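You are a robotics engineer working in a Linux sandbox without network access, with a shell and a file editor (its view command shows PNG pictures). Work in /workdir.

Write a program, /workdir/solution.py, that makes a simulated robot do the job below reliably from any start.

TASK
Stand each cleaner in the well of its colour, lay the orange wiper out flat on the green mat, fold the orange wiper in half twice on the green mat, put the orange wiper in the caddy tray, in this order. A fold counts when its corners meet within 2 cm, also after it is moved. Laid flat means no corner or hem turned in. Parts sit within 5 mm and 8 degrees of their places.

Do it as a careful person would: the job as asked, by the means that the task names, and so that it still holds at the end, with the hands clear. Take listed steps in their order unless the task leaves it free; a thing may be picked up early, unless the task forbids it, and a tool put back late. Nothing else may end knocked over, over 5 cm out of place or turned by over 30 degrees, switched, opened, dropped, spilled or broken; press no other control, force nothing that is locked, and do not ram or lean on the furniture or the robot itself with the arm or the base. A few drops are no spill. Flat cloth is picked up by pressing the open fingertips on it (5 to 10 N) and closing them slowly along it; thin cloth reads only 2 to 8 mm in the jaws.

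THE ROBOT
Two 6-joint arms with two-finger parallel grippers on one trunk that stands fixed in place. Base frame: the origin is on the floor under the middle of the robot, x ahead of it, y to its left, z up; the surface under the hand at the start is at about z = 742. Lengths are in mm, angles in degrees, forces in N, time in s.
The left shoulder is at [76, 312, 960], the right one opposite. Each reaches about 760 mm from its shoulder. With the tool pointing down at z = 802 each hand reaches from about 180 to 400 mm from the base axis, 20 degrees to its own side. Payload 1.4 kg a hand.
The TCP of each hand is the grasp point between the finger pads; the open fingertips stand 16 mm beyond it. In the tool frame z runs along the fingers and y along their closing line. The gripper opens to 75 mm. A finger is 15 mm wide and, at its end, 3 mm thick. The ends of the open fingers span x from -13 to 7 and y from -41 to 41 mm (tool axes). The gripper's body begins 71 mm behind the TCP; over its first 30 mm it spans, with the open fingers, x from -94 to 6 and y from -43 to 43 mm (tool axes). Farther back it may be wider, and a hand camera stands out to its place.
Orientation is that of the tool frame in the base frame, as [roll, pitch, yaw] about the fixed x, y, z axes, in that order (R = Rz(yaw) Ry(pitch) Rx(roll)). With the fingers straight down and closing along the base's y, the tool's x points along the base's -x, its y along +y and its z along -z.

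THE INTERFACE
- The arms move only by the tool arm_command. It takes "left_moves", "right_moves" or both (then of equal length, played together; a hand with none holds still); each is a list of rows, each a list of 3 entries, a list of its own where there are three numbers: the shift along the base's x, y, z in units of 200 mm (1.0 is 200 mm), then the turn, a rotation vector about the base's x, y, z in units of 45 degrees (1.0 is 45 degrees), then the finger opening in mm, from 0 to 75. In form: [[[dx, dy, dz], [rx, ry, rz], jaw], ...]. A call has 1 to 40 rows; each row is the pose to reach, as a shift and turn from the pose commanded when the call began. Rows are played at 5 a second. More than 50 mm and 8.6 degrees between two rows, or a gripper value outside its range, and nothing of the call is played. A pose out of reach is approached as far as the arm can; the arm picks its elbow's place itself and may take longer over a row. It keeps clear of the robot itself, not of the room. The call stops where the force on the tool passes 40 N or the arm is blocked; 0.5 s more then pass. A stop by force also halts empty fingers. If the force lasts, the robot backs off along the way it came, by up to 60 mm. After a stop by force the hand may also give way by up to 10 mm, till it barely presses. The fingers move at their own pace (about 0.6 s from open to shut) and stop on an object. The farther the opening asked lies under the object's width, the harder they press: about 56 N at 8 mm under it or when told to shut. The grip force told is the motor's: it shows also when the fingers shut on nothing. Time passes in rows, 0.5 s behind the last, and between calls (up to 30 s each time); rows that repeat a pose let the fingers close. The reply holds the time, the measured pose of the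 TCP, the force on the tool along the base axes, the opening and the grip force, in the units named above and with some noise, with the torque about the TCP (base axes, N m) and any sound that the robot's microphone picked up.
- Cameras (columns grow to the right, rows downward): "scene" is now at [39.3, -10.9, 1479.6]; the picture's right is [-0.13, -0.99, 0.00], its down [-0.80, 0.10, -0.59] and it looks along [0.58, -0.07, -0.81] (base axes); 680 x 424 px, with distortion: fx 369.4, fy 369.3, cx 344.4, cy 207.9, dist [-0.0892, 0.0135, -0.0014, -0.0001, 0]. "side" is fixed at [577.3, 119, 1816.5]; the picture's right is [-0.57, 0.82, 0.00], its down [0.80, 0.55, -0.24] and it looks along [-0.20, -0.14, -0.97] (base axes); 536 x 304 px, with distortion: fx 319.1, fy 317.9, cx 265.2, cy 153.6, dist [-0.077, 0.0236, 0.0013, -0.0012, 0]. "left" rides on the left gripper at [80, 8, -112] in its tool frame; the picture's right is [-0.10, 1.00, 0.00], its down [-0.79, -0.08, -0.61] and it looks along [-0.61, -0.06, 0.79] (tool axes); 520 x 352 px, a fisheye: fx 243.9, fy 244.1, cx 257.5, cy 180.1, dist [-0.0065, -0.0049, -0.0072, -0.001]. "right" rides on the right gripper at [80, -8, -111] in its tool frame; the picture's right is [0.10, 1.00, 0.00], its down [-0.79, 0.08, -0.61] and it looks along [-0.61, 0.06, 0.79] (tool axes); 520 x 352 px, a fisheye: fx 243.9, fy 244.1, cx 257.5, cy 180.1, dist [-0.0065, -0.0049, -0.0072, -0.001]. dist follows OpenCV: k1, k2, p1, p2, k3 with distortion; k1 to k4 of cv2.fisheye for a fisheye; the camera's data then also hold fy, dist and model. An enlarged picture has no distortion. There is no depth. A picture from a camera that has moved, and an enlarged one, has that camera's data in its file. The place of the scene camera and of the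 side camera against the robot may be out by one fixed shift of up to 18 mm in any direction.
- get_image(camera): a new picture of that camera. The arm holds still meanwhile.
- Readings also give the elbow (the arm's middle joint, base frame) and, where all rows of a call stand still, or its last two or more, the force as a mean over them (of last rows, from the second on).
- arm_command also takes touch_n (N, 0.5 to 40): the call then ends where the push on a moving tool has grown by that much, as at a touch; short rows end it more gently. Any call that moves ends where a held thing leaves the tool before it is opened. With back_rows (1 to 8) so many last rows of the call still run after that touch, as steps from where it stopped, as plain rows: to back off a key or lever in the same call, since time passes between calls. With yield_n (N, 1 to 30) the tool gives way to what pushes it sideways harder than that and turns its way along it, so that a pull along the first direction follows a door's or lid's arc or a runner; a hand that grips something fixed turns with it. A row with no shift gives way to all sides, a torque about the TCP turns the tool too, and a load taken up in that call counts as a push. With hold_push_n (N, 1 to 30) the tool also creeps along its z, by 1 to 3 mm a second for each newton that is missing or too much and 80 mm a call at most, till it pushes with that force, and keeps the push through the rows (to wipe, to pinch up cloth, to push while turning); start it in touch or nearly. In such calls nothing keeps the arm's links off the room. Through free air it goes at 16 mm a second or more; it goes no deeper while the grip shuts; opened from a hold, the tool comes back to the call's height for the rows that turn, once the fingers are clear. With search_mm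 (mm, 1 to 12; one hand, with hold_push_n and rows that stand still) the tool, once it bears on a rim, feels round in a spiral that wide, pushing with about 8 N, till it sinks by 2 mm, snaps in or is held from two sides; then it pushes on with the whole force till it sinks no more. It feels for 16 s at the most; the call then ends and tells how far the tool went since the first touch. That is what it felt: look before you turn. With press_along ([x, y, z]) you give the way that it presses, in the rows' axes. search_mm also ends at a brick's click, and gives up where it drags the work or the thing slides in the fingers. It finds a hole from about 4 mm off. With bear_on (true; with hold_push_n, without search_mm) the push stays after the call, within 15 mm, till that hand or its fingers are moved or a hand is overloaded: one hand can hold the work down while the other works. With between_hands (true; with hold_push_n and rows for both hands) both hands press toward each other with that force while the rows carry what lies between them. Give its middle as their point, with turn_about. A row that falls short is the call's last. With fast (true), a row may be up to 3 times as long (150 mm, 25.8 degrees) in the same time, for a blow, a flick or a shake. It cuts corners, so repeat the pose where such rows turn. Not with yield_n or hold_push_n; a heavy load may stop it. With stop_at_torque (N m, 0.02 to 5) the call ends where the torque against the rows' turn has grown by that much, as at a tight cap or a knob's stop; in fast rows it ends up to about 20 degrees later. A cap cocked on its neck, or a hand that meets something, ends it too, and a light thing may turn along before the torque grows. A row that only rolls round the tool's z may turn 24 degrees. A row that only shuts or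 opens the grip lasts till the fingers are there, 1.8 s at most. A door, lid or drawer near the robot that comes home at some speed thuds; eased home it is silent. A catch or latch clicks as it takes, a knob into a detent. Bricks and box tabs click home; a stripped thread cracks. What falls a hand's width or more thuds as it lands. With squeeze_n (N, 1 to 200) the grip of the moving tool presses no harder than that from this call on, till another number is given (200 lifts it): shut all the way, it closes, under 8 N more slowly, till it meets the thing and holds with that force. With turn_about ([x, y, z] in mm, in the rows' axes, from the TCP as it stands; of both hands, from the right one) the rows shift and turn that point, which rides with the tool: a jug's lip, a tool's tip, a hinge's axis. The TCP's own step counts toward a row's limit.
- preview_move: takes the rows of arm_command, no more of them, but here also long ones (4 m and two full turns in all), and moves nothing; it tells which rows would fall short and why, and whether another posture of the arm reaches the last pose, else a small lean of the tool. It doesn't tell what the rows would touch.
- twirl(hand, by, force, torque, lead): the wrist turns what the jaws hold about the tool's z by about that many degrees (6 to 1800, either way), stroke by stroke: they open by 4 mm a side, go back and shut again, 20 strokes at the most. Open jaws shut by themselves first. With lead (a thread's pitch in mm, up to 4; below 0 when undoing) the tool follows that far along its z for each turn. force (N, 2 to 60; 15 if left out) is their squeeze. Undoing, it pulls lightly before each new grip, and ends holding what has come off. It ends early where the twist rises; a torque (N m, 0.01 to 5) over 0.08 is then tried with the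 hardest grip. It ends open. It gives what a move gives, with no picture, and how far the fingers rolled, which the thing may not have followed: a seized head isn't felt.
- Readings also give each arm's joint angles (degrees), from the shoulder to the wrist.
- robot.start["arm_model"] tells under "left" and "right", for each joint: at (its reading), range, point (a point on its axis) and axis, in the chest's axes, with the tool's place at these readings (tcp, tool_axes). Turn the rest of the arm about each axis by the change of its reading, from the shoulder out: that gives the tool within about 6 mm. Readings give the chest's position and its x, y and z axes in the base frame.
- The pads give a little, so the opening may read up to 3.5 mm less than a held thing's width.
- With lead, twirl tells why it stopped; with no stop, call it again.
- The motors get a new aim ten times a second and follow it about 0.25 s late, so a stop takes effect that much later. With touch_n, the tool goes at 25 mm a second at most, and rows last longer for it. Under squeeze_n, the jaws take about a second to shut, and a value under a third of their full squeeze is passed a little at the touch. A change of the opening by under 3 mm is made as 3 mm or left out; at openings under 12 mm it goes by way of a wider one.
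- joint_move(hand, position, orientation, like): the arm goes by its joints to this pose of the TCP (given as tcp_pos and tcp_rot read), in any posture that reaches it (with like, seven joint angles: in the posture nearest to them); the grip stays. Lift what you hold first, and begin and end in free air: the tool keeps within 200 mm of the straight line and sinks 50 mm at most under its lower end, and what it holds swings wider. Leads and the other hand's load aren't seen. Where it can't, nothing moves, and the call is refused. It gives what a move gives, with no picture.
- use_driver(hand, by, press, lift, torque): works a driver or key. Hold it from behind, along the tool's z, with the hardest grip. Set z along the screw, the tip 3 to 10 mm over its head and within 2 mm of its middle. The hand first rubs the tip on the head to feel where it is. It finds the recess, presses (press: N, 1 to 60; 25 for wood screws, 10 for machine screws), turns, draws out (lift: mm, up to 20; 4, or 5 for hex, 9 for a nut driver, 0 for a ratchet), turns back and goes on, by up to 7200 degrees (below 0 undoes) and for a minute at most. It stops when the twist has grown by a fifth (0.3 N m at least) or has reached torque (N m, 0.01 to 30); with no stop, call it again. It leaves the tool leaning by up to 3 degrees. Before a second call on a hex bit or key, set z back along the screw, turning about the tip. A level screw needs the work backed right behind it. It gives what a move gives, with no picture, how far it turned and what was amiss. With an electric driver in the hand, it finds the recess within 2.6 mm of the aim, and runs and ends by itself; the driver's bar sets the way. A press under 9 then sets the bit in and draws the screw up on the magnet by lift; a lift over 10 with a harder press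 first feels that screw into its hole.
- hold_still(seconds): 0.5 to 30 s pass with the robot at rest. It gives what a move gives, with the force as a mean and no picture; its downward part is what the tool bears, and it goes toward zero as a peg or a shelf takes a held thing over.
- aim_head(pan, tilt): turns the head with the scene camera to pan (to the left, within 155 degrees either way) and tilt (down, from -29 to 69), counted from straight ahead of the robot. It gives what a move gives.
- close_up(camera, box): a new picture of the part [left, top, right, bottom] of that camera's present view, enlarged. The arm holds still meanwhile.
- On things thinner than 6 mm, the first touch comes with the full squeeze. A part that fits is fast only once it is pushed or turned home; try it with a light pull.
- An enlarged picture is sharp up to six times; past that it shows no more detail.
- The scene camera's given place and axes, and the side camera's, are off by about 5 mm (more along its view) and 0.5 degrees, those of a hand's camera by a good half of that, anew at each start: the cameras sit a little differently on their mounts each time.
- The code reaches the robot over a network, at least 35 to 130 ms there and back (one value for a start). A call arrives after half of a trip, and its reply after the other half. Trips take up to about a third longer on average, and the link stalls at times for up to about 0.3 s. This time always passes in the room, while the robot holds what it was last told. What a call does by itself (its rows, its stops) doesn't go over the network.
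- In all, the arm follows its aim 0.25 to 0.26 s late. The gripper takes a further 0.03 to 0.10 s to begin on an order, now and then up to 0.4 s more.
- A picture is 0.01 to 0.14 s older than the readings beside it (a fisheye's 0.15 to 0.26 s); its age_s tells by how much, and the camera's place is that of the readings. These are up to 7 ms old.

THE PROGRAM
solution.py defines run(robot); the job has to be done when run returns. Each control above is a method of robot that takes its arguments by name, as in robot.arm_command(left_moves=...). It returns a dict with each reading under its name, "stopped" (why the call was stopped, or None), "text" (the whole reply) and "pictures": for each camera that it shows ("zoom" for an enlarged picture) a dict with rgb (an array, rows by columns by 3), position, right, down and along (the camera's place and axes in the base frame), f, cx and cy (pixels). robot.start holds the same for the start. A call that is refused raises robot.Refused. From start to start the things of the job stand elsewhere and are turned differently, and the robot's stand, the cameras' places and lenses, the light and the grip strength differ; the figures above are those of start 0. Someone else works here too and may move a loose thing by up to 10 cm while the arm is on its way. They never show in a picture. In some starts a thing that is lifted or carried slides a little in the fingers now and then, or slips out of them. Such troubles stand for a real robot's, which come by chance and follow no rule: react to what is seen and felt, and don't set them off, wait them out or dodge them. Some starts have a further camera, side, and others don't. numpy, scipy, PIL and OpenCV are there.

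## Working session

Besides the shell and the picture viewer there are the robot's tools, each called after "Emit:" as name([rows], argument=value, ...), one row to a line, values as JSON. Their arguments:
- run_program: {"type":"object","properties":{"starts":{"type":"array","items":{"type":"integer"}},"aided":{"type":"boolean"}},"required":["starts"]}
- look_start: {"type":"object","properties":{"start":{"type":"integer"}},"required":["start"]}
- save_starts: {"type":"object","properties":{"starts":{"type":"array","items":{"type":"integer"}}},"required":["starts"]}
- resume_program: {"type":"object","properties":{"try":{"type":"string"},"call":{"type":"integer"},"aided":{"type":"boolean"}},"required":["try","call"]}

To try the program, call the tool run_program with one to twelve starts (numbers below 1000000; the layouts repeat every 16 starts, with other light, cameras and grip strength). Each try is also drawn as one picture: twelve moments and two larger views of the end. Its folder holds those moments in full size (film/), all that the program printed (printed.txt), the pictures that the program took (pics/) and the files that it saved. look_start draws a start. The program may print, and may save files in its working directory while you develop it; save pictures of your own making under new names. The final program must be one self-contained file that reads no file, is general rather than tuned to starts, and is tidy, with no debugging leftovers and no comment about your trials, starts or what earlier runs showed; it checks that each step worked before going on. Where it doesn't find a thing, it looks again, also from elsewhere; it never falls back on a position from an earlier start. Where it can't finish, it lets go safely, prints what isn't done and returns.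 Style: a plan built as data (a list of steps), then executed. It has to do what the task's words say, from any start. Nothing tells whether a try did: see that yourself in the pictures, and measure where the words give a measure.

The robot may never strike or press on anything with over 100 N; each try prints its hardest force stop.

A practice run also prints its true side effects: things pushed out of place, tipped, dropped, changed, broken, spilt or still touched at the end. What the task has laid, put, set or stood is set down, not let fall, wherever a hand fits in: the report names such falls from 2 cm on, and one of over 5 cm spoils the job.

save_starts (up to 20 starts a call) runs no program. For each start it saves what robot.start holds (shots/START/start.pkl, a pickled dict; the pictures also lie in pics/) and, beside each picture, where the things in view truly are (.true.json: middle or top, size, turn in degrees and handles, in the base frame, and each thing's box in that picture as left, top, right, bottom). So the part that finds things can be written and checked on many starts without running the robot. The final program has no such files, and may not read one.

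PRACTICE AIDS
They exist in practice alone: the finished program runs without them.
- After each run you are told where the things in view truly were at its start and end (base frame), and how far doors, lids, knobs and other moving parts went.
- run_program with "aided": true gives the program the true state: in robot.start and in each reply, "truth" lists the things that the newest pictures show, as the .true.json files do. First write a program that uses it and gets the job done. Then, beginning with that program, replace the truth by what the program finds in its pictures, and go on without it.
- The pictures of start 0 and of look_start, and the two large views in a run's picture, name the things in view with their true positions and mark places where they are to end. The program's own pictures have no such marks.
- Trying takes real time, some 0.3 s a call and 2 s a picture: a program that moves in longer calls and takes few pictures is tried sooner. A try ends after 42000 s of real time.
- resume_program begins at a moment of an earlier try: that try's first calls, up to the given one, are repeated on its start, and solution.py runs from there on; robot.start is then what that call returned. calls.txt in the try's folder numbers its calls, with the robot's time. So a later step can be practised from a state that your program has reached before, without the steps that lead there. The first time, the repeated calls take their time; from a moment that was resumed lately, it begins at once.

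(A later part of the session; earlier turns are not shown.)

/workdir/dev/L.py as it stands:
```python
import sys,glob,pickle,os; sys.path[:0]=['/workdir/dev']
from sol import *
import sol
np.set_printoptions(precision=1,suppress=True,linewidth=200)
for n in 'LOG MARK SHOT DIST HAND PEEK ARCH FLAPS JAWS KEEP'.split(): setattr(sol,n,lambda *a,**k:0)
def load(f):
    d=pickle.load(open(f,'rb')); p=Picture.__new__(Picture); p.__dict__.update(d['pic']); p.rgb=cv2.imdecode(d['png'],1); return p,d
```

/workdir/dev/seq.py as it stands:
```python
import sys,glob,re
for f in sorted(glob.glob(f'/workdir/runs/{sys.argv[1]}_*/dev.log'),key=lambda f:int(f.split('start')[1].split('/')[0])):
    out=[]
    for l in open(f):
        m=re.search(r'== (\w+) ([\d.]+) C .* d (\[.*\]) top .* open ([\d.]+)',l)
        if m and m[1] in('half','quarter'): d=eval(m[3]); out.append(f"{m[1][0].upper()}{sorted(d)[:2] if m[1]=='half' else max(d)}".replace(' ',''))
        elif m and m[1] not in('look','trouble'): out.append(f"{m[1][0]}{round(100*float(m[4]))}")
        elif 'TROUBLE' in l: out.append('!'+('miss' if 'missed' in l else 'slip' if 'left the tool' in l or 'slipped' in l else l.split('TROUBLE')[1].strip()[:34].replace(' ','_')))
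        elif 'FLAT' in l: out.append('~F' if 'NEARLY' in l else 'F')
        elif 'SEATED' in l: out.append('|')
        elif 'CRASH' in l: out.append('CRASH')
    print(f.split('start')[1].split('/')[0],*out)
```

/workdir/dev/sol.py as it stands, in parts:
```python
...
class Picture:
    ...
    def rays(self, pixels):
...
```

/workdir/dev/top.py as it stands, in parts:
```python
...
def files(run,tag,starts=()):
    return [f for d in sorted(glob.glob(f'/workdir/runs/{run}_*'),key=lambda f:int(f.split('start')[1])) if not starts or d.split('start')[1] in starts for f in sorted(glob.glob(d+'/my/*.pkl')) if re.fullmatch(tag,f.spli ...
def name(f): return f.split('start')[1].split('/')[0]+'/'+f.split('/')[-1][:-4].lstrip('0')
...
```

Emit:
run_program(starts=[32,33,34,35,36,37,38,39,40,41,43,46], aided=true)

```text
start 32: the program ran to its end; ended at 758 s after 423 calls; force stops 4, the hardest at 69 N; side effects: none; picture: runs/050_start32/film.png
truly, at the start (base frame, mm): contact cleaner can middle [615.0, 213.0, 802.0], turned 18.0 degrees; alcohol bottle middle [652.0, 84.0, 790.0], turned 108.0 degrees; swab tube middle [548.0, 140.0, 785.0], turned -62.0 degrees; grease pen middle [538.0, 192.0, 795.0], turned -80.0 degrees; orange wiper middle [439.0, -210.0, 762.0], its own corners [[526.0, -153.0, 743.0], [497.0, -240.0, 743.0], [386.0, -220.0, 743.0], [422.0, -129.0, 752.0]], 26% lying open; green mat top [410.0, -145.0, 742.0], turned 90.0 degrees; caddy tray top [344.0, 180.0, 744.0], turned 90.0 degrees; blue lead middle [344.0, 483.0, 743.0]; black lead middle [344.0, 381.0, 743.0]; brown lead middle [344.0, 585.0, 743.0]; blue plug middle [472.0, 459.0, 746.0], turned -90.0 degrees; blue plug middle [472.0, 507.0,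 746.0], turned -90.0 degrees; black plug middle [472.0, 405.0, 746.0], turned -90.0 degrees; brown plug middle [472.0, 561.0, 746.0], turned -90.0 degrees; black plug middle [472.0, 357.0, 746.0], turned -90.0 degrees; brown plug middle [472.0, 609.0, 746.0], turned -90.0 degrees
truly, at the end (base frame, mm): contact cleaner can middle [473.0, 247.0, 807.0], turned -52.0 degrees; alcohol bottle middle [473.0, 194.0, 795.0], turned 71.0 degrees; swab tube middle [473.0, 146.0, 790.0], turned -132.0 degrees; grease pen middle [474.0, 106.0, 800.0], turned -60.0 degrees; orange wiper middle [404.0, -126.0, 746.0], its own corners [[284.0, 35.0, 743.0], [502.0, -5.0, 746.0], [464.0, -270.0, 747.0], [261.0, -259.0, 743.0]], 80% lying open; green mat top [410.0, -145.0, 742.0], turned 90.0 degrees; caddy tray top [344.0, 180.0, 744.0], turned 90.0 degrees; blue lead middle [344.0, 483.0, 743.0]; brown lead middle [344.0, 585.0, 743.0]; black lead middle [344.0, 381.0, 743.0]; blue plug middle [472.0, 507.0, 746.0], turned -90.0 degrees; blue plug middle [472.0, 459.0, 746.0], turned -90.0 degrees; blue work t-shirt middle [424.0, -666.0, 786.0], its own corners (two of the hem, then the upper outer ends) [[522.0, -709.0, 742.0], [490.0, -690.0, 741.0], [520.0, -626.0, 770.0], [520.0, -641.0, 744.0]], the middle of its top edge [365.0, -645.0, 819.0], 12% lying open; brown plug middle [472.0, 561.0, 746.0], turned -90.0 degrees; black plug middle [472.0, 405.0, 746.0], turned -90.0 degrees; brown plug middle [472.0, 609.0, 746.0], turned -90.0 degrees

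start 33: the program ran to its end; ended at 758 s after 402 calls; force stops 0; side effects: none; picture: runs/050_start33/film.png
truly, at the start (base frame, mm): contact cleaner can middle [619.0, -45.0, 802.0], turned 47.0 degrees; alcohol bottle middle [634.0, 82.0, 790.0], turned 151.0 degrees; swab tube middle [627.0, -135.0, 785.0], turned 178.0 degrees; grease pen middle [486.0, 128.0, 795.0], turned -60.0 degrees; orange wiper middle [339.0, -208.0, 759.0], its own corners [[448.0, -200.0, 746.0], [380.0, -253.0, 743.0], [254.0, -195.0, 745.0], [343.0, -118.0, 757.0]], 27% lying open; green mat top [360.0, -245.0, 742.0], turned 90.0 degrees; caddy tray top [294.0, 80.0, 744.0], turned 90.0 degrees; blue lead middle [294.0, 383.0, 743.0]; brown lead middle [294.0, 485.0, 743.0]; blue plug middle [422.0, 407.0, 746.0], turned -90.0 degrees; brown plug middle [422.0, 461.0, 746.0], turned -90.0 degrees; blue plug middle [422.0, 359.0, 746.0], turned -90.0 degrees; black lead middle [294.0, 281.0, 743.0]; brown plug middle [422.0, 509.0, 746.0], turned -90.0 degrees; black plug middle [422.0, 305.0, 746.0], turned -90.0 degrees; black plug middle [422.0, 257.0, 746.0], turned -90.0 degrees
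truly, at the end (base frame, mm): contact cleaner can middle [430.0, 146.0, 807.0], turned 8.0 degrees; alcohol bottle middle [429.0, 92.0, 795.0], turned 160.0 degrees; swab tube middle [428.0, 45.0, 790.0], turned -112.0 degrees; grease pen middle [426.0, 5.0, 800.0], turned -164.0 degrees; orange wiper middle [400.0, -220.0, 745.0], its own corners [[253.0, -83.0, 748.0], [252.0, -355.0, 743.0], [543.0, -366.0, 751.0], [535.0, -69.0, 746.0]], 91% lying open; green mat top [360.0, -245.0, 742.0], turned 90.0 degrees; caddy tray top [299.0, 81.0, 744.0], turned 89.0 degrees; brown lead middle [294.0, 485.0, 743.0]; blue lead middle [294.0, 383.0, 743.0]; brown plug middle [422.0, 509.0, 746.0], turned -90.0 degrees; brown plug middle [422.0, 461.0, 746.0], turned -90.0 degrees; blue plug middle [422.0, 407.0, 746.0], turned -90.0 degrees; blue plug middle [422.0, 359.0, 746.0], turned -90.0 degrees; black lead middle [294.0, 281.0, 743.0]; black plug middle [422.0, 305.0, 746.0], turned -90.0 degrees; black plug middle [422.0, 257.0, 746.0], turned -90.0 degrees

start 34: the program ran to its end; ended at 764 s after 392 calls; force stops 0; side effects: none; picture: runs/050_start34/film.png
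truly, at the start (base frame, mm): contact cleaner can middle [621.0, 71.0, 802.0], turned 49.0 degrees; alcohol bottle middle [662.0, -186.0, 790.0], turned -121.0 degrees; swab tube middle [610.0, -21.0, 785.0], turned -82.0 degrees; grease pen middle [540.0, 108.0, 795.0], turned -113.0 degrees; orange wiper middle [430.0, -224.0, 759.0], its own corners [[546.0, -219.0, 745.0], [480.0, -278.0, 743.0], [341.0, -205.0, 744.0], [394.0, -110.0, 752.0]], 30% lying open; green mat top [410.0, -245.0, 742.0], turned 90.0 degrees; caddy tray top [344.0, 80.0, 744.0], turned 90.0 degrees; blue lead middle [344.0, 383.0, 743.0]; brown lead middle [344.0, 485.0, 743.0]; black lead middle [344.0, 281.0, 743.0]; blue plug middle [472.0, 407.0, 746.0], turned -90.0 degrees; brown plug middle [472.0, 461.0, 746.0], turned -90.0 degrees; blue plug middle [472.0, 359.0, 746.0], turned -90.0 degrees; brown plug middle [472.0, 509.0, 746.0], turned -90.0 degrees; black plug middle [472.0, 305.0, 746.0], turned -90.0 degrees; black plug middle [472.0, 257.0, 746.0], turned -90.0 degrees
truly, at the end (base frame, mm): contact cleaner can middle [473.0, 147.0, 807.0], turned 10.0 degrees; alcohol bottle middle [474.0, 94.0, 795.0], turned -92.0 degrees; swab tube middle [474.0, 48.0, 790.0], turned -32.0 degrees; grease pen middle [474.0, 8.0, 800.0], turned -35.0 degrees; orange wiper middle [352.0, -213.0, 750.0], its own corners [[353.0, -391.0, 749.0], [456.0, -125.0, 743.0], [299.0, -67.0, 756.0], [377.0, -321.0, 743.0]], 41% lying open; green mat top [410.0, -245.0, 742.0], turned 90.0 degrees; caddy tray top [344.0, 80.0, 744.0], turned 90.0 degrees; brown lead middle [344.0, 485.0, 743.0]; blue lead middle [344.0, 383.0, 743.0]; brown plug middle [472.0, 461.0, 746.0], turned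 -90.0 degrees; brown plug middle [472.0, 509.0, 746.0], turned -90.0 degrees; blue plug middle [472.0, 407.0, 746.0], turned -90.0 degrees; black lead middle [344.0, 281.0, 743.0]; blue plug middle [472.0, 359.0, 746.0], turned -90.0 degrees; black plug middle [472.0, 305.0, 746.0], turned -90.0 degrees; blue work t-shirt middle [424.0, -766.0, 786.0], its own corners (two of the hem, then the upper outer ends) [[522.0, -809.0, 742.0], [490.0, -790.0, 741.0], [520.0, -726.0, 770.0], [520.0, -741.0, 744.0]], the middle of its top edge [365.0, -745.0, 819.0], 12% lying open

start 35: the program ran to its end; ended at 736 s after 342 calls; force stops 1, the hardest at 40 N; side effects: none; picture: runs/050_start35/film.png
truly, at the start (base frame, mm): contact cleaner can middle [503.0, 42.0, 802.0], turned 78.0 degrees; alcohol bottle middle [603.0, 73.0, 790.0], turned 135.0 degrees; swab tube middle [517.0, 159.0, 785.0], turned -176.0 degrees; grease pen middle [502.0, 112.0, 795.0], turned -76.0 degrees; orange wiper middle [415.0, -214.0, 759.0], its own corners [[509.0, -150.0, 743.0], [477.0, -241.0, 743.0], [357.0, -245.0, 743.0], [383.0, -133.0, 766.0]], 29% lying open; green mat top [360.0, -195.0, 742.0], turned 90.0 degrees; caddy tray top [294.0, 130.0, 744.0], turned 90.0 degrees; blue lead middle [294.0, 433.0, 743.0]; brown lead middle [294.0, 535.0, 743.0]; black lead middle [294.0, 331.0, 743.0]; blue plug middle [422.0, 457.0, 746.0], turned -90.0 degrees; blue plug middle [422.0, 409.0, 746.0], turned -90.0 degrees; brown plug middle [422.0, 511.0, 746.0], turned -90.0 degrees; black plug middle [422.0, 355.0, 746.0], turned -90.0 degrees; brown plug middle [422.0, 559.0, 746.0], turned -90.0 degrees; black plug middle [422.0, 307.0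, 746.0], turned -90.0 degrees
truly, at the end (base frame, mm): contact cleaner can middle [385.0, 227.0, 807.0], turned -5.0 degrees; alcohol bottle middle [364.0, 178.0, 795.0], turned 54.0 degrees; swab tube middle [346.0, 134.0, 790.0], turned -113.0 degrees; grease pen middle [330.0, 97.0, 800.0], turned 157.0 degrees; orange wiper middle [313.0, -150.0, 756.0], its own corners [[312.0, -13.0, 753.0], [337.0, -55.0, 744.0], [352.0, -280.0, 752.0], [274.0, -284.0, 743.0]], 24% lying open; green mat top [360.0, -195.0, 742.0], turned 90.0 degrees; caddy tray top [239.0, 214.0, 744.0], turned 67.0 degrees; brown lead middle [294.0, 535.0, 743.0]; blue lead middle [294.0, 433.0, 743.0]; brown plug middle [422.0, 511.0, 746.0], turned -90.0 degrees; blue plug middle [422.0, 457.0, 746.0], turned -90.0 degrees; brown plug middle [422.0, 559.0, 746.0], turned -90.0 degrees; blue plug middle [422.0, 409.0, 746.0], turned -90.0 degrees; black lead middle [295.0, 347.0, 743.0]; black plug middle [422.0, 355.0, 746.0], turned -91.0 degrees; blue work t-shirt middle [373.0, -716.0, 786.0], its own corners (two of the hem, then the upper outer ends) [[472.0, -759.0, 742.0], [440.0, -740.0, 741.0], [470.0, -676.0, 770.0], [470.0, -691.0, 744.0]], the middle of its top edge [315.0, -695.0, 819.0], 12% lying open

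start 36: the program ran to its end; ended at 228 s after 144 calls; force stops 0; side effects: caddy can is still touched; picture: runs/050_start36/film.png
truly, at the start (base frame, mm): contact cleaner can middle [597.0, 49.0, 802.0], turned 171.0 degrees; alcohol bottle middle [563.0, 124.0, 790.0], turned -55.0 degrees; swab tube middle [652.0, 206.0, 785.0], turned 133.0 degrees; grease pen middle [546.0, 230.0, 795.0], turned -71.0 degrees; orange wiper middle [374.0, -259.0, 764.0], its own corners [[440.0, -171.0, 743.0], [433.0, -275.0, 743.0], [349.0, -303.0, 743.0], [384.0, -199.0, 774.0]], 25% lying open; green mat top [360.0, -195.0, 742.0], turned 90.0 degrees; caddy tray top [294.0, 130.0, 744.0], turned 90.0 degrees; blue lead middle [294.0, 433.0, 743.0]; brown lead middle [294.0, 535.0, 743.0]; black lead middle [294.0, 331.0, 743.0]; blue plug middle [422.0, 457.0, 746.0], turned -90.0 degrees; blue plug middle [422.0, 409.0, 746.0], turned -90.0 degrees; brown plug middle [422.0, 511.0, 746.0], turned -90.0 degrees; black plug middle [422.0, 355.0, 746.0], turned -90.0 degrees; brown plug middle [422.0, 559.0, 746.0], turned -90.0 degrees; black plug middle [422.0, 307.0, 746.0], turned -90.0 degrees
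truly, at the end (base frame, mm): contact cleaner can middle [424.0, 198.0, 840.0], turned 117.0 degrees; alcohol bottle middle [422.0, 144.0, 795.0], turned -85.0 degrees; swab tube middle [424.0, 97.0, 790.0], turned 63.0 degrees; grease pen middle [424.0, 57.0, 800.0], turned -92.0 degrees; orange wiper middle [374.0, -259.0, 764.0], its own corners [[440.0, -171.0, 743.0], [433.0, -275.0, 743.0], [349.0, -303.0, 743.0], [384.0, -199.0, 774.0]], 25% lying open; green mat top [360.0, -195.0, 742.0], turned 90.0 degrees; caddy tray top [294.0, 130.0, 744.0], turned 90.0 degrees; cleaning caddy middle [325.0, 130.0, 759.0], turned -90.0 degrees; black plug middle [422.0, 307.0, 746.0], turned -90.0 degrees; black plug middle [422.0, 355.0, 746.0], turned -90.0 degrees; black lead middle [294.0, 331.0, 743.0]; blue plug middle [422.0, 409.0, 746.0], turned -90.0 degrees; blue work t-shirt middle [374.0, -716.0, 786.0], its own corners (two of the hem, then the upper outer ends) [[473.0, -759.0, 742.0], [440.0, -740.0, 741.0], [471.0, -676.0, 770.0], [470.0, -691.0, 744.0]], the middle of its top edge [315.0, -695.0, 819.0], 12% lying open; blue plug middle [422.0, 457.0, 746.0], turned -90.0 degrees; blue lead middle [294.0, 433.0, 743.0]; brown plug middle [422.0, 511.0, 746.0], turned -90.0 degrees
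CRASH

start 37: the program ran to its end; ended at 763 s after 385 calls; force stops 0; side effects: none; picture: runs/050_start37/film.png
truly, at the start (base frame, mm): contact cleaner can middle [640.0, 17.0, 802.0], turned 154.0 degrees; alcohol bottle middle [683.0, 239.0, 790.0], turned -113.0 degrees; swab tube middle [545.0, 164.0, 785.0], turned 22.0 degrees; grease pen middle [657.0, 170.0, 795.0], turned -68.0 degrees; orange wiper middle [361.0, -152.0, 758.0], its own corners [[442.0, -71.0, 743.0], [426.0, -159.0, 743.0], [303.0, -197.0, 743.0], [318.0, -79.0, 757.0]], 27% lying open; green mat top [410.0, -145.0, 742.0], turned 90.0 degrees; caddy tray top [344.0, 180.0, 744.0], turned 90.0 degrees; blue lead middle [344.0, 483.0, 743.0]; black lead middle [344.0, 381.0, 743.0]; brown lead middle [344.0, 585.0, 743.0]; blue plug middle [472.0, 459.0, 746.0], turned -90.0 degrees; blue plug middle [472.0, 507.0, 746.0], turned -90.0 degrees; black plug middle [472.0, 405.0, 746.0], turned -90.0 degrees; brown plug middle [472.0, 561.0, 746.0], turned -90.0 degrees; black plug middle [472.0, 357.0, 746.0], turned -90.0 degrees; brown plug middle [472.0, 609.0, 746.0], turned -90.0 degrees
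truly, at the end (base frame, mm): contact cleaner can middle [473.0, 248.0, 807.0], turned 98.0 degrees; alcohol bottle middle [473.0, 193.0, 795.0], turned 178.0 degrees; swab tube middle [474.0, 147.0, 790.0], turned -6.0 degrees; grease pen middle [474.0, 106.0, 800.0], turned -78.0 degrees; orange wiper middle [352.0, -41.0, 760.0], its own corners [[448.0, 63.0, 745.0], [387.0, -28.0, 758.0], [349.0, -199.0, 743.0], [337.0, -69.0, 745.0]], 20% lying open; green mat top [410.0, -145.0, 742.0], turned 90.0 degrees; caddy tray top [344.0, 180.0, 744.0], turned 90.0 degrees; blue lead middle [344.0, 483.0, 743.0]; brown lead middle [344.0, 585.0, 743.0]; black lead middle [344.0, 381.0, 743.0]; blue plug middle [472.0, 507.0, 746.0], turned -90.0 degrees; blue plug middle [472.0, 459.0, 746.0], turned -90.0 degrees; blue work t-shirt middle [424.0, -666.0, 786.0], its own corners (two of the hem, then the upper outer ends) [[522.0, -709.0, 742.0], [490.0, -690.0, 741.0], [520.0, -626.0, 770.0], [520.0, -641.0, 744.0]], the middle of its top edge [365.0, -645.0, 819.0], 12% lying open; brown plug middle [472.0, 561.0, 746.0], turned -90.0 degrees; black plug middle [472.0, 405.0, 746.0], turned -90.0 degrees; brown plug middle [472.0, 609.0, 746.0], turned -90.0 degrees

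start 38: the program ran to its end; ended at 705 s after 342 calls; force stops 0; side effects: none; picture: runs/050_start38/film.png
truly, at the start (base frame, mm): contact cleaner can middle [587.0, 210.0, 802.0], turned 2.0 degrees; alcohol bottle middle [613.0, 108.0, 790.0], turned 24.0 degrees; swab tube middle [500.0, 161.0, 785.0], turned -124.0 degrees; grease pen middle [533.0, 257.0, 795.0], turned -84.0 degrees; orange wiper middle [363.0, -131.0, 758.0], its own corners [[467.0, -79.0, 747.0], [429.0, -154.0, 743.0], [305.0, -154.0, 743.0], [248.0, -85.0, 743.0]], 30% lying open; green mat top [360.0, -145.0, 742.0], turned 90.0 degrees; caddy tray top [294.0, 180.0, 744.0], turned 90.0 degrees; cleaning caddy middle [325.0, 180.0, 759.0], turned -90.0 degrees; black plug middle [422.0, 357.0, 746.0], turned -90.0 degrees; black lead middle [294.0, 381.0, 743.0]; black plug middle [422.0, 405.0, 746.0], turned -90.0 degrees; blue plug middle [422.0, 459.0, 746.0], turned -90.0 degrees; blue lead middle [294.0, 483.0, 743.0]; blue plug middle [422.0, 507.0, 746.0], turned -90.0 degrees; brown plug middle [422.0, 561.0, 746.0], turned -90.0 degrees; brown lead middle [294.0, 585.0, 743.0]
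truly, at the end (base frame, mm): contact cleaner can middle [422.0, 247.0, 807.0], turned -70.0 degrees; alcohol bottle middle [424.0, 193.0, 795.0], turned 34.0 degrees; swab tube middle [572.0, 100.0, 755.0], turned 32.0 degrees; grease pen middle [423.0, 106.0, 800.0], turned 147.0 degrees; orange wiper middle [456.0, -126.0, 752.0], its own corners [[501.0, -210.0, 743.0], [471.0, -261.0, 745.0], [476.0, -3.0, 743.0], [394.0, 17.0, 758.0]], 36% lying open; green mat top [360.0, -145.0, 742.0], turned 90.0 degrees; caddy tray top [294.0, 180.0, 744.0], turned 90.0 degrees; blue lead middle [294.0, 483.0, 743.0]; brown lead middle [294.0, 585.0, 743.0]; blue plug middle [422.0, 507.0, 746.0], turned -90.0 degrees; black lead middle [294.0, 381.0, 743.0]; blue plug middle [422.0, 459.0, 746.0], turned -90.0 degrees; brown plug middle [422.0, 561.0, 746.0], turned -90.0 degrees; blue work t-shirt middle [374.0, -666.0, 786.0], its own corners (two of the hem, then the upper outer ends) [[472.0, -709.0, 742.0], [440.0, -690.0, 741.0], [470.0, -626.0, 770.0], [470.0, -641.0, 744.0]], the middle of its top edge [315.0, -645.0, 819.0], 12% lying open; black plug middle [422.0, 405.0, 746.0], turned -90.0 degrees; brown plug middle [422.0, 609.0, 746.0], turned -90.0 degrees

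start 39: the program ran to its end; ended at 761 s after 403 calls; force stops 0; side effects: none; picture: runs/050_start39/film.png
truly, at the start (base frame, mm): contact cleaner can middle [645.0, 68.0, 802.0], turned -102.0 degrees; alcohol bottle middle [666.0, 194.0, 790.0], turned 33.0 degrees; swab tube middle [633.0, 260.0, 785.0], turned -95.0 degrees; grease pen middle [547.0, 226.0, 795.0], turned -104.0 degrees; orange wiper middle [417.0, -175.0, 760.0], its own corners [[520.0, -158.0, 743.0], [464.0, -223.0, 743.0], [378.0, -210.0, 743.0], [403.0, -65.0, 752.0]], 25% lying open; green mat top [410.0, -145.0, 742.0], turned 90.0 degrees; caddy tray top [344.0, 180.0, 744.0], turned 90.0 degrees; blue lead middle [344.0, 483.0, 743.0]; black lead middle [344.0, 381.0, 743.0]; brown lead middle [344.0, 585.0, 743.0]; blue plug middle [472.0, 459.0, 746.0], turned -90.0 degrees; blue plug middle [472.0, 507.0, 746.0], turned -90.0 degrees; black plug middle [472.0, 405.0, 746.0], turned -90.0 degrees; brown plug middle [472.0, 561.0, 746.0], turned -90.0 degrees; black plug middle [472.0, 357.0, 746.0], turned -90.0 degrees; brown plug middle [472.0, 609.0, 746.0], turned -90.0 degrees
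truly, at the end (base frame, mm): contact cleaner can middle [474.0, 249.0, 807.0], turned -138.0 degrees; alcohol bottle middle [477.0, 195.0, 795.0], turned -34.0 degrees; swab tube middle [479.0, 147.0, 790.0], turned -163.0 degrees; grease pen middle [480.0, 107.0, 800.0], turned -121.0 degrees; orange wiper middle [406.0, -142.0, 746.0], its own corners [[533.0, -296.0, 749.0], [542.0, -7.0, 756.0], [299.0, 12.0, 745.0], [347.0, -263.0, 749.0]], 82% lying open; green mat top [410.0, -145.0, 742.0], turned 90.0 degrees; caddy tray top [348.0, 174.0, 744.0], turned 93.0 degrees; blue lead middle [344.0, 483.0, 743.0]; brown lead middle [344.0, 585.0, 743.0]; black lead middle [344.0, 381.0, 743.0]; blue plug middle [472.0, 507.0, 746.0], turned -90.0 degrees; blue plug middle [472.0, 459.0, 746.0], turned -90.0 degrees; blue work t-shirt middle [424.0, -666.0, 786.0], its own corners (two of the hem, then the upper outer ends) [[523.0, -709.0, 742.0], [490.0, -690.0, 741.0], [521.0, -626.0, 770.0], [520.0, -640.0, 744.0]], the middle of its top edge [365.0, -645.0, 819.0], 12% lying open; brown plug middle [472.0, 561.0, 746.0], turned -90.0 degrees; black plug middle [472.0, 405.0, 746.0], turned -90.0 degrees; brown plug middle [472.0, 609.0, 746.0], turned -90.0 degrees

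start 40: the program ran to its end; ended at 234 s after 154 calls; force stops 0; side effects: caddy can is still touched; picture: runs/050_start40/film.png
truly, at the start (base frame, mm): contact cleaner can middle [688.0, 130.0, 802.0], turned 134.0 degrees; alcohol bottle middle [607.0, 212.0, 790.0], turned -26.0 degrees; swab tube middle [502.0, 162.0, 785.0], turned -116.0 degrees; grease pen middle [617.0, 310.0, 795.0], turned -88.0 degrees; orange wiper middle [334.0, -63.0, 764.0], its own corners [[382.0, 26.0, 750.0], [389.0, -71.0, 743.0], [308.0, -124.0, 743.0], [319.0, 15.0, 789.0]], 21% lying open; green mat top [360.0, -95.0, 742.0], turned 90.0 degrees; caddy tray top [294.0, 230.0, 744.0], turned 90.0 degrees; cleaning caddy middle [325.0, 230.0, 759.0], turned -90.0 degrees; black plug middle [422.0, 407.0, 746.0], turned -90.0 degrees; black lead middle [294.0, 431.0, 743.0]; black plug middle [422.0, 455.0, 746.0], turned -90.0 degrees; blue plug middle [422.0, 509.0, 746.0], turned -90.0 degrees; blue lead middle [294.0, 533.0, 743.0]; blue plug middle [422.0, 557.0, 746.0], turned -90.0 degrees
truly, at the end (base frame, mm): contact cleaner can middle [421.0, 302.0, 840.0], turned 84.0 degrees; alcohol bottle middle [423.0, 243.0, 795.0], turned -106.0 degrees; swab tube middle [424.0, 197.0, 790.0], turned -96.0 degrees; grease pen middle [423.0, 157.0, 800.0], turned -106.0 degrees; orange wiper middle [334.0, -63.0, 764.0], its own corners [[382.0, 26.0, 750.0], [389.0, -71.0, 743.0], [308.0, -124.0, 743.0], [319.0, 15.0, 789.0]], 21% lying open; green mat top [360.0, -95.0, 742.0], turned 90.0 degrees; caddy tray top [294.0, 230.0, 744.0], turned 90.0 degrees; cleaning caddy middle [325.0, 230.0, 759.0], turned -90.0 degrees; black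 plug middle [422.0, 407.0, 746.0], turned -90.0 degrees; black plug middle [422.0, 455.0, 746.0], turned -90.0 degrees; black lead middle [294.0, 431.0, 743.0]; blue work t-shirt middle [374.0, -616.0, 786.0], its own corners (two of the hem, then the upper outer ends) [[472.0, -659.0, 742.0], [440.0, -640.0, 741.0], [471.0, -576.0, 770.0], [470.0, -591.0, 744.0]], the middle of its top edge [315.0, -595.0, 819.0], 12% lying open; blue plug middle [422.0, 509.0, 746.0], turned -90.0 degrees; blue plug middle [422.0, 557.0, 746.0], turned -90.0 degrees; blue lead middle [294.0, 533.0, 743.0]; brown plug middle [422.0, 611.0, 746.0], turned -90.0 degrees
CRASH

start 41: the program ran to its end; ended at 730 s after 371 calls; force stops 0; side effects: none; picture: runs/050_start41/film.png
truly, at the start (base frame, mm): contact cleaner can middle [624.0, 85.0, 802.0], turned 12.0 degrees; alcohol bottle middle [555.0, 56.0, 790.0], turned 8.0 degrees; swab tube middle [574.0, 169.0, 785.0], turned -34.0 degrees; grease pen middle [667.0, 160.0, 795.0], turned -120.0 degrees; orange wiper middle [423.0, -177.0, 762.0], its own corners [[484.0, -102.0, 751.0], [480.0, -197.0, 743.0], [365.0, -209.0, 743.0], [421.0, -99.0, 752.0]], 22% lying open; green mat top [410.0, -195.0, 742.0], turned 90.0 degrees; caddy tray top [344.0, 130.0, 744.0], turned 90.0 degrees; blue lead middle [344.0, 433.0, 743.0]; brown lead middle [344.0, 535.0, 743.0]; black lead middle [344.0, 331.0, 743.0]; blue plug middle [472.0, 457.0, 746.0], turned -90.0 degrees; blue plug middle [472.0, 409.0, 746.0], turned -90.0 degrees; brown plug middle [472.0, 511.0, 746.0], turned -90.0 degrees; black plug middle [472.0, 355.0, 746.0], turned -90.0 degrees; brown plug middle [472.0, 559.0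, 746.0], turned -90.0 degrees; black plug middle [472.0, 307.0, 746.0], turned -90.0 degrees
truly, at the end (base frame, mm): contact cleaner can middle [474.0, 199.0, 807.0], turned -8.0 degrees; alcohol bottle middle [474.0, 143.0, 795.0], turned -102.0 degrees; swab tube middle [474.0, 98.0, 790.0], turned -95.0 degrees; grease pen middle [474.0, 57.0, 800.0], turned -121.0 degrees; orange wiper middle [393.0, -94.0, 766.0], its own corners [[400.0, -51.0, 746.0], [352.0, -72.0, 791.0], [478.0, -106.0, 743.0], [301.0, -104.0, 743.0]], 17% lying open; green mat top [410.0, -195.0, 742.0], turned 90.0 degrees; caddy tray top [344.0, 130.0, 744.0], turned 90.0 degrees; brown lead middle [344.0, 535.0, 743.0]; blue lead middle [344.0, 433.0, 743.0]; brown plug middle [472.0, 511.0, 746.0], turned -90.0 degrees; blue plug middle [472.0, 457.0, 746.0], turned -90.0 degrees; black lead middle [344.0, 331.0, 743.0]; brown plug middle [472.0, 559.0, 746.0], turned -90.0 degrees; blue plug middle [472.0, 409.0, 746.0], turned -90.0 degrees; black plug middle [472.0, 355.0, 746.0], turned -90.0 degrees; blue work t-shirt middle [424.0, -716.0, 786.0], its own corners (two of the hem, then the upper outer ends) [[523.0, -759.0, 742.0], [490.0, -740.0, 741.0], [521.0, -676.0, 770.0], [520.0, -690.0, 744.0]], the middle of its top edge [365.0, -695.0, 819.0], 12% lying open

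start 43: the program ran to its end; ended at 755 s after 370 calls; force stops 0; side effects: none; picture: runs/050_start43/film.png
truly, at the start (base frame, mm): contact cleaner can middle [611.0, 264.0, 802.0], turned -97.0 degrees; alcohol bottle middle [505.0, 226.0, 790.0], turned -3.0 degrees; swab tube middle [613.0, 140.0, 785.0], turned 56.0 degrees; grease pen middle [596.0, 348.0, 795.0], turned -112.0 degrees; orange wiper middle [417.0, -51.0, 760.0], its own corners [[508.0, -3.0, 756.0], [471.0, -86.0, 743.0], [354.0, -55.0, 743.0], [382.0, 34.0, 744.0]], 23% lying open; green mat top [360.0, -45.0, 742.0], turned 90.0 degrees; caddy tray top [294.0, 280.0, 744.0], turned 90.0 degrees; cleaning caddy middle [325.0, 280.0, 759.0], turned -90.0 degrees; black plug middle [422.0, 457.0, 746.0], turned -90.0 degrees; black lead middle [294.0, 481.0, 743.0]; black plug middle [422.0, 505.0, 746.0], turned -90.0 degrees; blue plug middle [422.0, 559.0, 746.0], turned -90.0 degrees; blue lead middle [294.0, 583.0, 743.0]; blue plug middle [422.0, 607.0, 746.0], turned -90.0 degrees
truly, at the end (base frame, mm): contact cleaner can middle [423.0, 347.0, 807.0], turned -177.0 degrees; alcohol bottle middle [424.0, 293.0, 795.0], turned -82.0 degrees; swab tube middle [424.0, 247.0, 790.0], turned -25.0 degrees; grease pen middle [424.0, 207.0, 800.0], turned -122.0 degrees; orange wiper middle [377.0, -23.0, 755.0], its own corners [[343.0, -141.0, 754.0], [444.0, 13.0, 756.0], [499.0, 27.0, 744.0], [310.0, -30.0, 776.0]], 30% lying open; green mat top [360.0, -45.0, 742.0], turned 90.0 degrees; caddy tray top [294.0, 280.0, 744.0], turned 90.0 degrees; blue work t-shirt middle [374.0, -566.0, 786.0], its own corners (two of the hem, then the upper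 outer ends) [[472.0, -609.0, 742.0], [440.0, -590.0, 741.0], [471.0, -526.0, 770.0], [470.0, -541.0, 744.0]], the middle of its top edge [315.0, -545.0, 819.0], 12% lying open; black lead middle [294.0, 481.0, 743.0]; blue lead middle [294.0, 583.0, 743.0]; black plug middle [422.0, 457.0, 746.0], turned -90.0 degrees; black plug middle [422.0, 505.0, 746.0], turned -90.0 degrees; blue plug middle [422.0, 559.0, 746.0], turned -90.0 degrees; blue plug middle [422.0, 607.0, 746.0], turned -90.0 degrees; brown lead middle [294.0, 685.0, 743.0]; cleaning caddy middle [325.0, 280.0, 759.0], turned -90.0 degrees

start 46: the program ran to its end; ended at 705 s after 359 calls; force stops 0; side effects: none; picture: runs/050_start46/film.png
truly, at the start (base frame, mm): contact cleaner can middle [682.0, 131.0, 802.0], turned 47.0 degrees; alcohol bottle middle [740.0, 215.0, 790.0], turned 22.0 degrees; swab tube middle [551.0, 196.0, 785.0], turned 41.0 degrees; grease pen middle [540.0, 322.0, 795.0], turned -89.0 degrees; orange wiper middle [376.0, -100.0, 767.0], its own corners [[460.0, -80.0, 743.0], [405.0, -141.0, 743.0], [326.0, -117.0, 778.0], [401.0, -23.0, 752.0]], 18% lying open; green mat top [410.0, -95.0, 742.0], turned 90.0 degrees; caddy tray top [344.0, 230.0, 744.0], turned 90.0 degrees; blue lead middle [344.0, 533.0, 743.0]; black lead middle [344.0, 431.0, 743.0]; brown lead middle [344.0, 635.0, 743.0]; blue plug middle [472.0, 509.0, 746.0], turned -90.0 degrees; black plug middle [472.0, 455.0, 746.0], turned -90.0 degrees; blue plug middle [472.0, 557.0, 746.0], turned -90.0 degrees; black plug middle [472.0, 407.0, 746.0], turned -90.0 degrees; brown plug middle [472.0, 611.0, 746.0], turned -90.0 degrees; brown plug middle [472.0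, 659.0, 746.0], turned -90.0 degrees
truly, at the end (base frame, mm): contact cleaner can middle [474.0, 297.0, 807.0], turned -12.0 degrees; alcohol bottle middle [474.0, 243.0, 795.0], turned -37.0 degrees; swab tube middle [474.0, 196.0, 790.0], turned 1.0 degrees; grease pen middle [472.0, 157.0, 800.0], turned -109.0 degrees; orange wiper middle [407.0, -74.0, 748.0], its own corners [[522.0, -205.0, 743.0], [485.0, -2.0, 745.0], [282.0, 61.0, 743.0], [260.0, -200.0, 743.0]], 71% lying open; green mat top [410.0, -95.0, 742.0], turned 90.0 degrees; caddy tray top [344.0, 230.0, 744.0], turned 90.0 degrees; blue lead middle [344.0, 533.0, 743.0]; black lead middle [344.0, 431.0, 743.0]; blue work t-shirt middle [424.0, -616.0, 786.0], its own corners (two of the hem, then the upper outer ends) [[522.0, -659.0, 742.0], [490.0, -640.0, 741.0], [520.0, -576.0, 770.0], [520.0, -591.0, 744.0]], the middle of its top edge [365.0, -595.0, 819.0], 12% lying open; brown lead middle [344.0, 635.0, 743.0]; blue plug middle [472.0, 509.0, 746.0], turned -90.0 degrees; black plug middle [472.0, 455.0, 746.0], turned -90.0 degrees; blue plug middle [472.0, 557.0, 746.0], turned -90.0 degrees; black plug middle [472.0, 407.0, 746.0], turned -90.0 degrees; brown plug middle [472.0, 611.0, 746.0], turned -90.0 degrees
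```

```bash
cd /workdir/dev && python seq.py 050; grep -h -A14 CRASH ../runs/050_start36/dev.log | tail -12; grep -h -A24 CRASH ../runs/050_start40/dev.log | tail -8; grep -h -B2 -A3 "stop:" ../runs/050_start{32,35}/dev.log | grep -v "== \|sides" | cut -c1-170 | tail -42
```

```text
32 | d36 d37 l43 l53 l78 l82 l77 l89 l77 l86 l80
33 | d39 d47 l41 l58 l94 l90 l92 l91 l92 l85 l91
34 !slip | d35 d41 l54 l45 l37 l33 d36 d35 l40 l41
35 | d25 d34 l31 l30 l26 l25 l23 d22 d27 !a_move_ended_early:_stopped_in_row l24
36 CRASH
37 | d21 d30 d40 l31 d22 d31 l30 l26 d24 d30 l24 d28 d31 l20
38 !slip | d52 d39 l50 l35 l44 l37 d32 l28 d42 d44 l36
39 | d28 d34 l43 l44 l68 l71 l79 l87 l91 l82
40 CRASH
41 | d35 d37 l33 d28 d34 l47 l35 d34 d47 l43 l17
43 | d28 d44 l42 l32 d30 d32 l36 l41 l33 l44 !miss l30
46 | d41 l55 l50 l46 l43 l60 l62 l64 l71
         ~~~~^^^^^^^
  File "solution.py", line 1827, in run2
    try: caddy.fill()
         ~~~~~~~~~~^^
  File "solution.py", line 1151, in fill
    self.move(transfer)
    ~~~~~~~~~^^^^^^^^^^
  File "solution.py", line 1138, in move
    self.insert(transfer, held)
    ~~~~~~~~~~~^^^^^^^^^^^^^^^^
  File "solution.py", line 1111, in insert
    well, foot = watch(resting=False)
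    seen = sight_foot(picture, cleaner, well, held.placed(pose), spread @ pose.rot.T, resting)
  File "solution.py", line 876, in sight_foot
    inner = border(ndimage.binary_opening(dark, iterations=2))
  File "solution.py", line 873, in border
    return pixels[length(strike(picture.pos, picture.rays(pixels), well[2]) - well[:2]) < cleaner.hole + 7]
                                             ~~~~~~~~~~~~^^^^^^^^
  File "solution.py", line 338, in rays
    plane = cv2.undistortPointsIter(flat, self.lens, self.dist, None, None, (3, 20, 1e-6))
--
[403 t722] down [ 487.2 -261.9  744. ] right tip [ 487.5 -263.2  742.7] az 93.4 lean -0.2 F [-1.2, 1.1, 9.5] w 52.1 0.5
[403 t722] down [471.9  -5.3 744. ] left tip [471.8  -4.2 746.6] az -66.3 lean 9.8 F [0.9, -1.7, 10.7] w 51.8 0.4
[404 t724]   stop: stopped in row 3 (right hand): the held thing left the tool; the commanded pose is now the measured one
[404 t724]   text: stops so far: 4, the hardest at 69 N
[405 t727]   stop: stopped in row 7 (right hand): the held thing left the tool; the commanded pose is now the measured one
[405 t727]   text: stops so far: 4, the hardest at 69 N
[406 t728]   stop: stopped in row 2 (left hand): the held thing left the tool; the commanded pose is now the measured one
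[406 t728]   text: stops so far: 4, the hardest at 69 N
[407 t730]   stop: stopped in row 5 (left hand): the held thing left the tool; the commanded pose is now the measured one
[407 t730]   text: stops so far: 4, the hardest at 69 N
[407 t730] shut right tip [ 492.4 -265.3  744.4] az 93.9 lean -1.6 F [0.1, -0.1, 3.5] w 7.6 0.1
[407 t730] shut left tip [470.8  -5.7 748.1] az -65.8 lean 10.4 F [1.6, -1.8, 2.5] w 9.2 0.0
--
[187 t327] down [391.3 -31.  744. ] left tip [389.8 -31.  746.2] az -78.7 lean 14.7 F [1.4, 0.3, 9.3] w 52.1 0.1
[187 t327] down [ 360.5 -236.   744. ] right tip [ 361.7 -236.6  748.1] az 81.2 lean 4.7 F [-2.2, 0.6, 9.6] w 51.8 0.1
[188 t334]   stop: stopped in row 5 (right hand): the held thing left the tool; the commanded pose is now the measured one
[189 t336]   stop: stopped in row 4 (right hand): the held thing left the tool; the commanded pose is now the measured one
[190 t339]   stop: stopped in row 5 (left hand): the held thing left the tool; the commanded pose is now the measured one
[191 t340]   stop: stopped in row 1 (right hand): the held thing left the tool; the commanded pose is now the measured one
[191 t340] shut left tip [370.2 -36.4 747.5] az -78.4 lean 15.5 F [0.6, -0.1, 2.9] w 12.6 0.7
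[191 t340] shut right tip [ 365.7 -239.8  748.8] az 81.1 lean 3.2 F [-0.5, 0.3, 3.3] w 8.0 6.1
[192 t342] NIP [4.9, 3.5]
--
[210 t386] down [ 321.8 -250.9  744. ] right tip [ 320.7 -250.8  751. ] az 86.1 lean 20.0 F [-2.0, -0.4, 11.1] w 52.1 0.0
[210 t386] down [310.1 -80.2 744. ] left tip [311.2 -82.  748.5] az -94.2 lean 20.6 F [-3.5, 2.9, 9.6] w 51.4 0.1
[211 t388]   stop: stopped in row 4 (left hand): the held thing left the tool; the commanded pose is now the measured one
[212 t395] shut right tip [ 317.9 -249.1  750.9] az 86.2 lean 20.4 F [-0.9, -0.5, 9.9] w 6.3 7.8
[212 t395] shut left tip [310.8 -85.3 748.7] az -94.1 lean 21.1 F [-1.0, 3.3, 9.6] w 6.3 14.0
[213 t397] NIP [3.1, 5.9]
--
[289 t600] down [ 328.8 -168.3  744. ] right tip [ 328.2 -169.1  748.9] az 89.7 lean -0.5 F [0.3, 0.6, 10.6] w 55.3 0.0
[290 t602]   stop: stopped in row 3 (right hand): the held thing left the tool; the commanded pose is now the measured one
[291 t610] shut right tip [ 329.1 -173.   750.1] az 89.8 lean -1.4 F [-1.1, 0.7, 9.4] w 3.1 59.8
[292 t611] NIP [3.1]
--
[311 t654] PAIR [-45.3 172.1]
[311 t654] PAIR [ -8.  138.5]
[316 t667]   stop: stopped in row 1 (left hand): the force on the tool passed its limit at 40 N (the readings are from after the stop); the commanded pose is now the mea
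[316 t667]   text: stops so far: 1, the hardest at 40 N
[316 t667] TROUBLE a move ended early: stopped in row 1 (left hand): the force on the tool passed its limit at 40 N (the readings are from after the stop); the commanded 
[316 t667] trouble left tip [387.6 -25.3 756.7] az -74.9 lean 25.1 F [0.0, -0.5, 2.2] w 51.4 0.1
```

```bash
cd /workdir/dev && python top.py 050 'lay|drag' 0 1 12 165 33 34 37 39 43 46
```

```text
65
```

View /workdir/v/m.png

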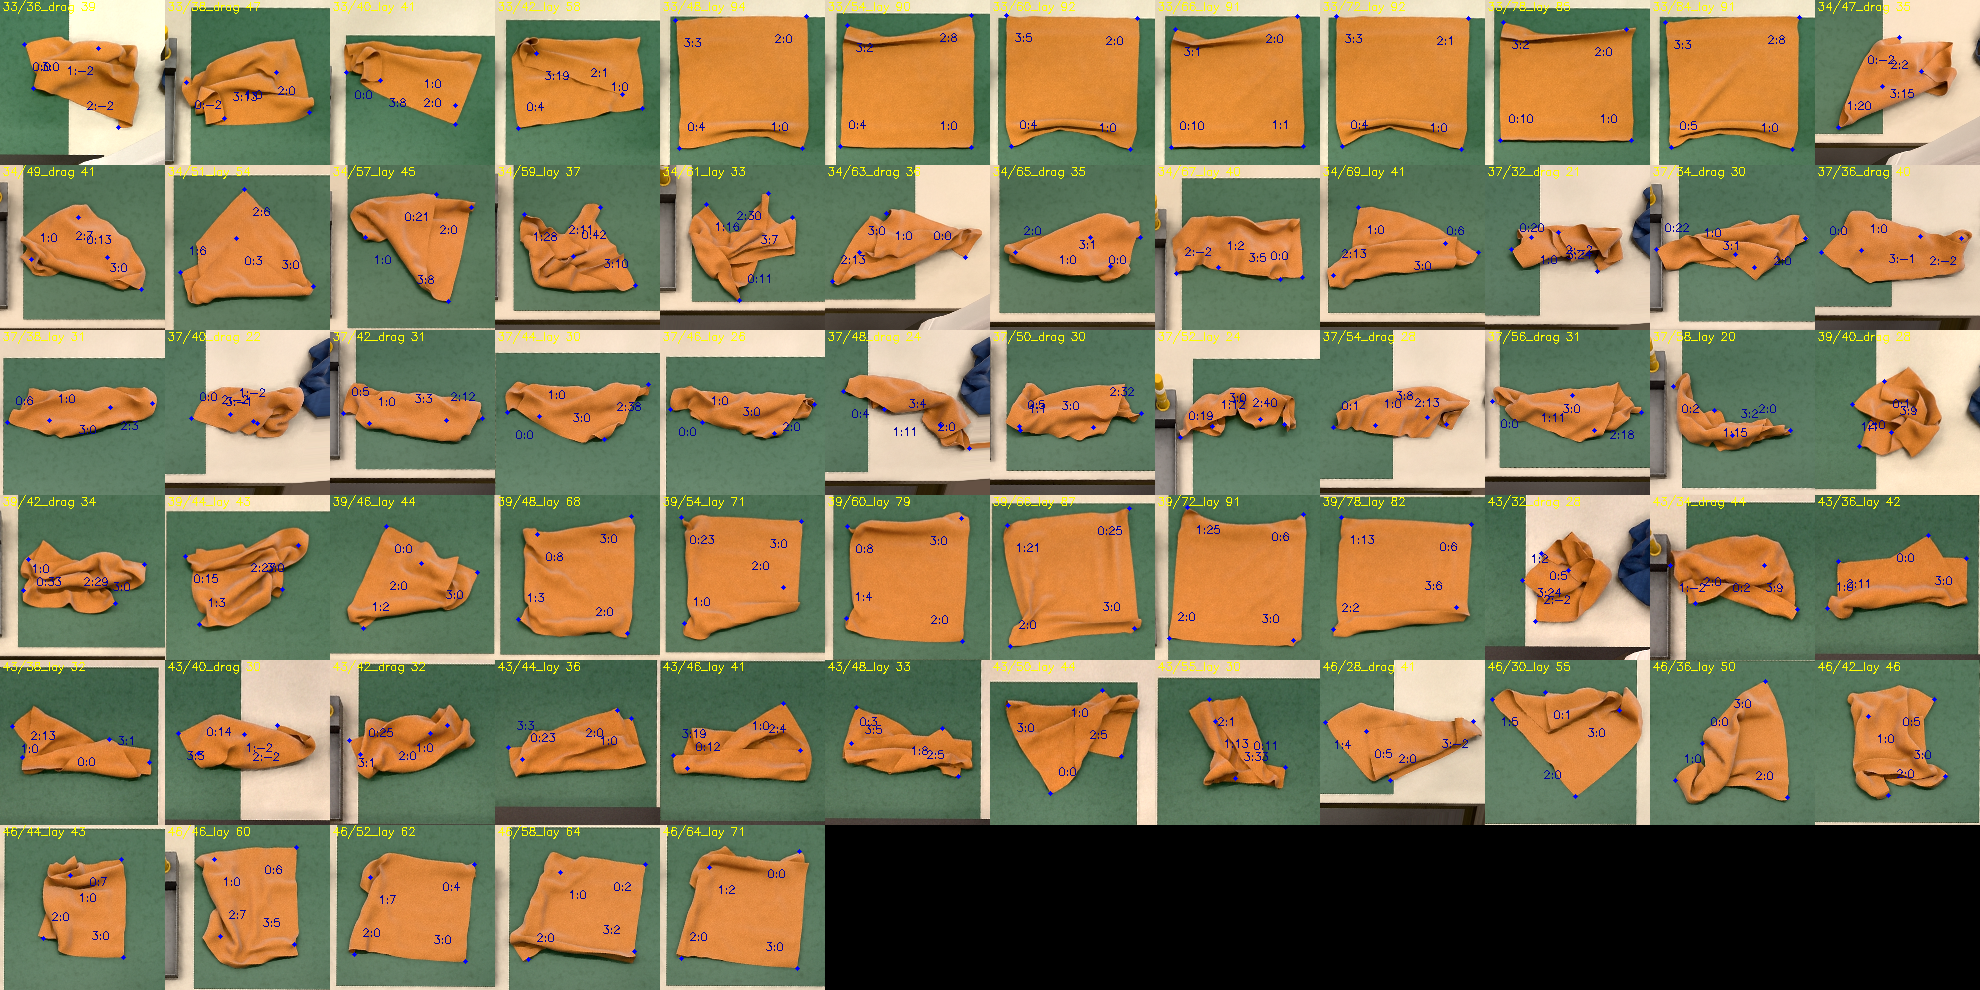

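```bash
cd /workdir
grep -h -B3 -A3 "stop:.*force on" runs/050_start32/dev.log | grep -v "sides\|text:" | cut -c1-150 | head -36; grep "caddy\|stop" runs/050_start35/printed.txt | head -3; cd dev; python - <<'E'
from top import *
for s in ('35','39','33'):
    last=None
    for f in files('050','.*',[s]):
        d=load(f)[1]; t=d['truth'].get('grease pen')
        if t and t['centre']!=last: print(name(f),d['n'],t['centre'],end=' | '); last=t['centre']
    print()
E
```

```text
[207 t309] == look 0.352 C [[350, 16, 754], [425, -185, 745], [260, -280, 746], [294, -134, 743]] d [214, 190, 149, 160, 309, 140] top 786.0 open 0.37
[207 t309] PAIR [107.4  97.7]
[211 t320]   stop: stopped in row 6 (right hand): the force on the tool passed its limit at 45 N (the readings are from after the stop); the commanded
[211 t320] down [ 391.7 -120.4  744. ] left tip [ 389.7 -121.6  750.4] az 53.6 lean -21.3 F [0.6, 0.6, 2.6] w 51.8 0.1
[211 t320] down [ 284.2 -218.1  744. ] right tip [ 285.3 -217.3  747.1] az 62.3 lean 35.3 F [-6.0, -3.1, 15.3] w 52.1 0.1
[212 t321]   stop: stopped in row 3 (right hand): the force on the tool passed its limit at 69 N (the readings are from after the stop); the commanded
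[213 t324]   stop: stopped in row 2 (right hand): the force on the tool passed its limit at 45 N (the readings are from after the stop); the commanded
[214 t329]   stop: stopped in row 8 (right hand): the force on the tool passed its limit at 52 N (the readings are from after the stop); the commanded
[215 t332] shut left tip [ 383.1 -132.5  747.1] az 54.1 lean -29.7 F [-3.6, 6.5, 10.7] w 2.3 53.3
35/1_survey 9 [502.0, 112.0, 795.0] | 35/4_rings 49 [427.0, 56.0, 856.0] | 35/5_foot 51 [422.0, 60.0, 843.0] | 35/6_foot 53 [426.0, 57.0, 839.0] | 35/7_foot 55 [423.0, 58.0, 834.0] | 35/8_survey 65 [424.0, 56.0, 800.0] | 35/38_lay 225 [377.0, 52.0, 800.0] | 35/44_lay 284 [376.0, 52.0, 800.0] | 35/53_lay 342 [330.0, 97.0, 800.0] | 
39/1_survey 9 [547.0, 226.0, 795.0] | 39/4_rings 50 [476.0, 107.0, 854.0] | 39/5_foot 52 [472.0, 110.0, 850.0] | 39/6_foot 54 [474.0, 110.0, 844.0] | 39/7_foot 56 [474.0, 109.0, 838.0] | 39/8_survey 66 [472.0, 108.0, 800.0] | 39/44_lay 226 [480.0, 107.0, 800.0] | 
33/1_survey 9 [486.0, 128.0, 795.0] | 33/30_rings 153 [428.0, 4.0, 853.0] | 33/31_foot 155 [426.0, 7.0, 848.0] | 33/32_foot 157 [428.0, 6.0, 843.0] | 33/33_foot 159 [428.0, 5.0, 838.0] | 33/34_survey 170 [427.0, 6.0, 800.0] | 33/52_jdown 281 [426.0, 5.0, 800.0] | 
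```

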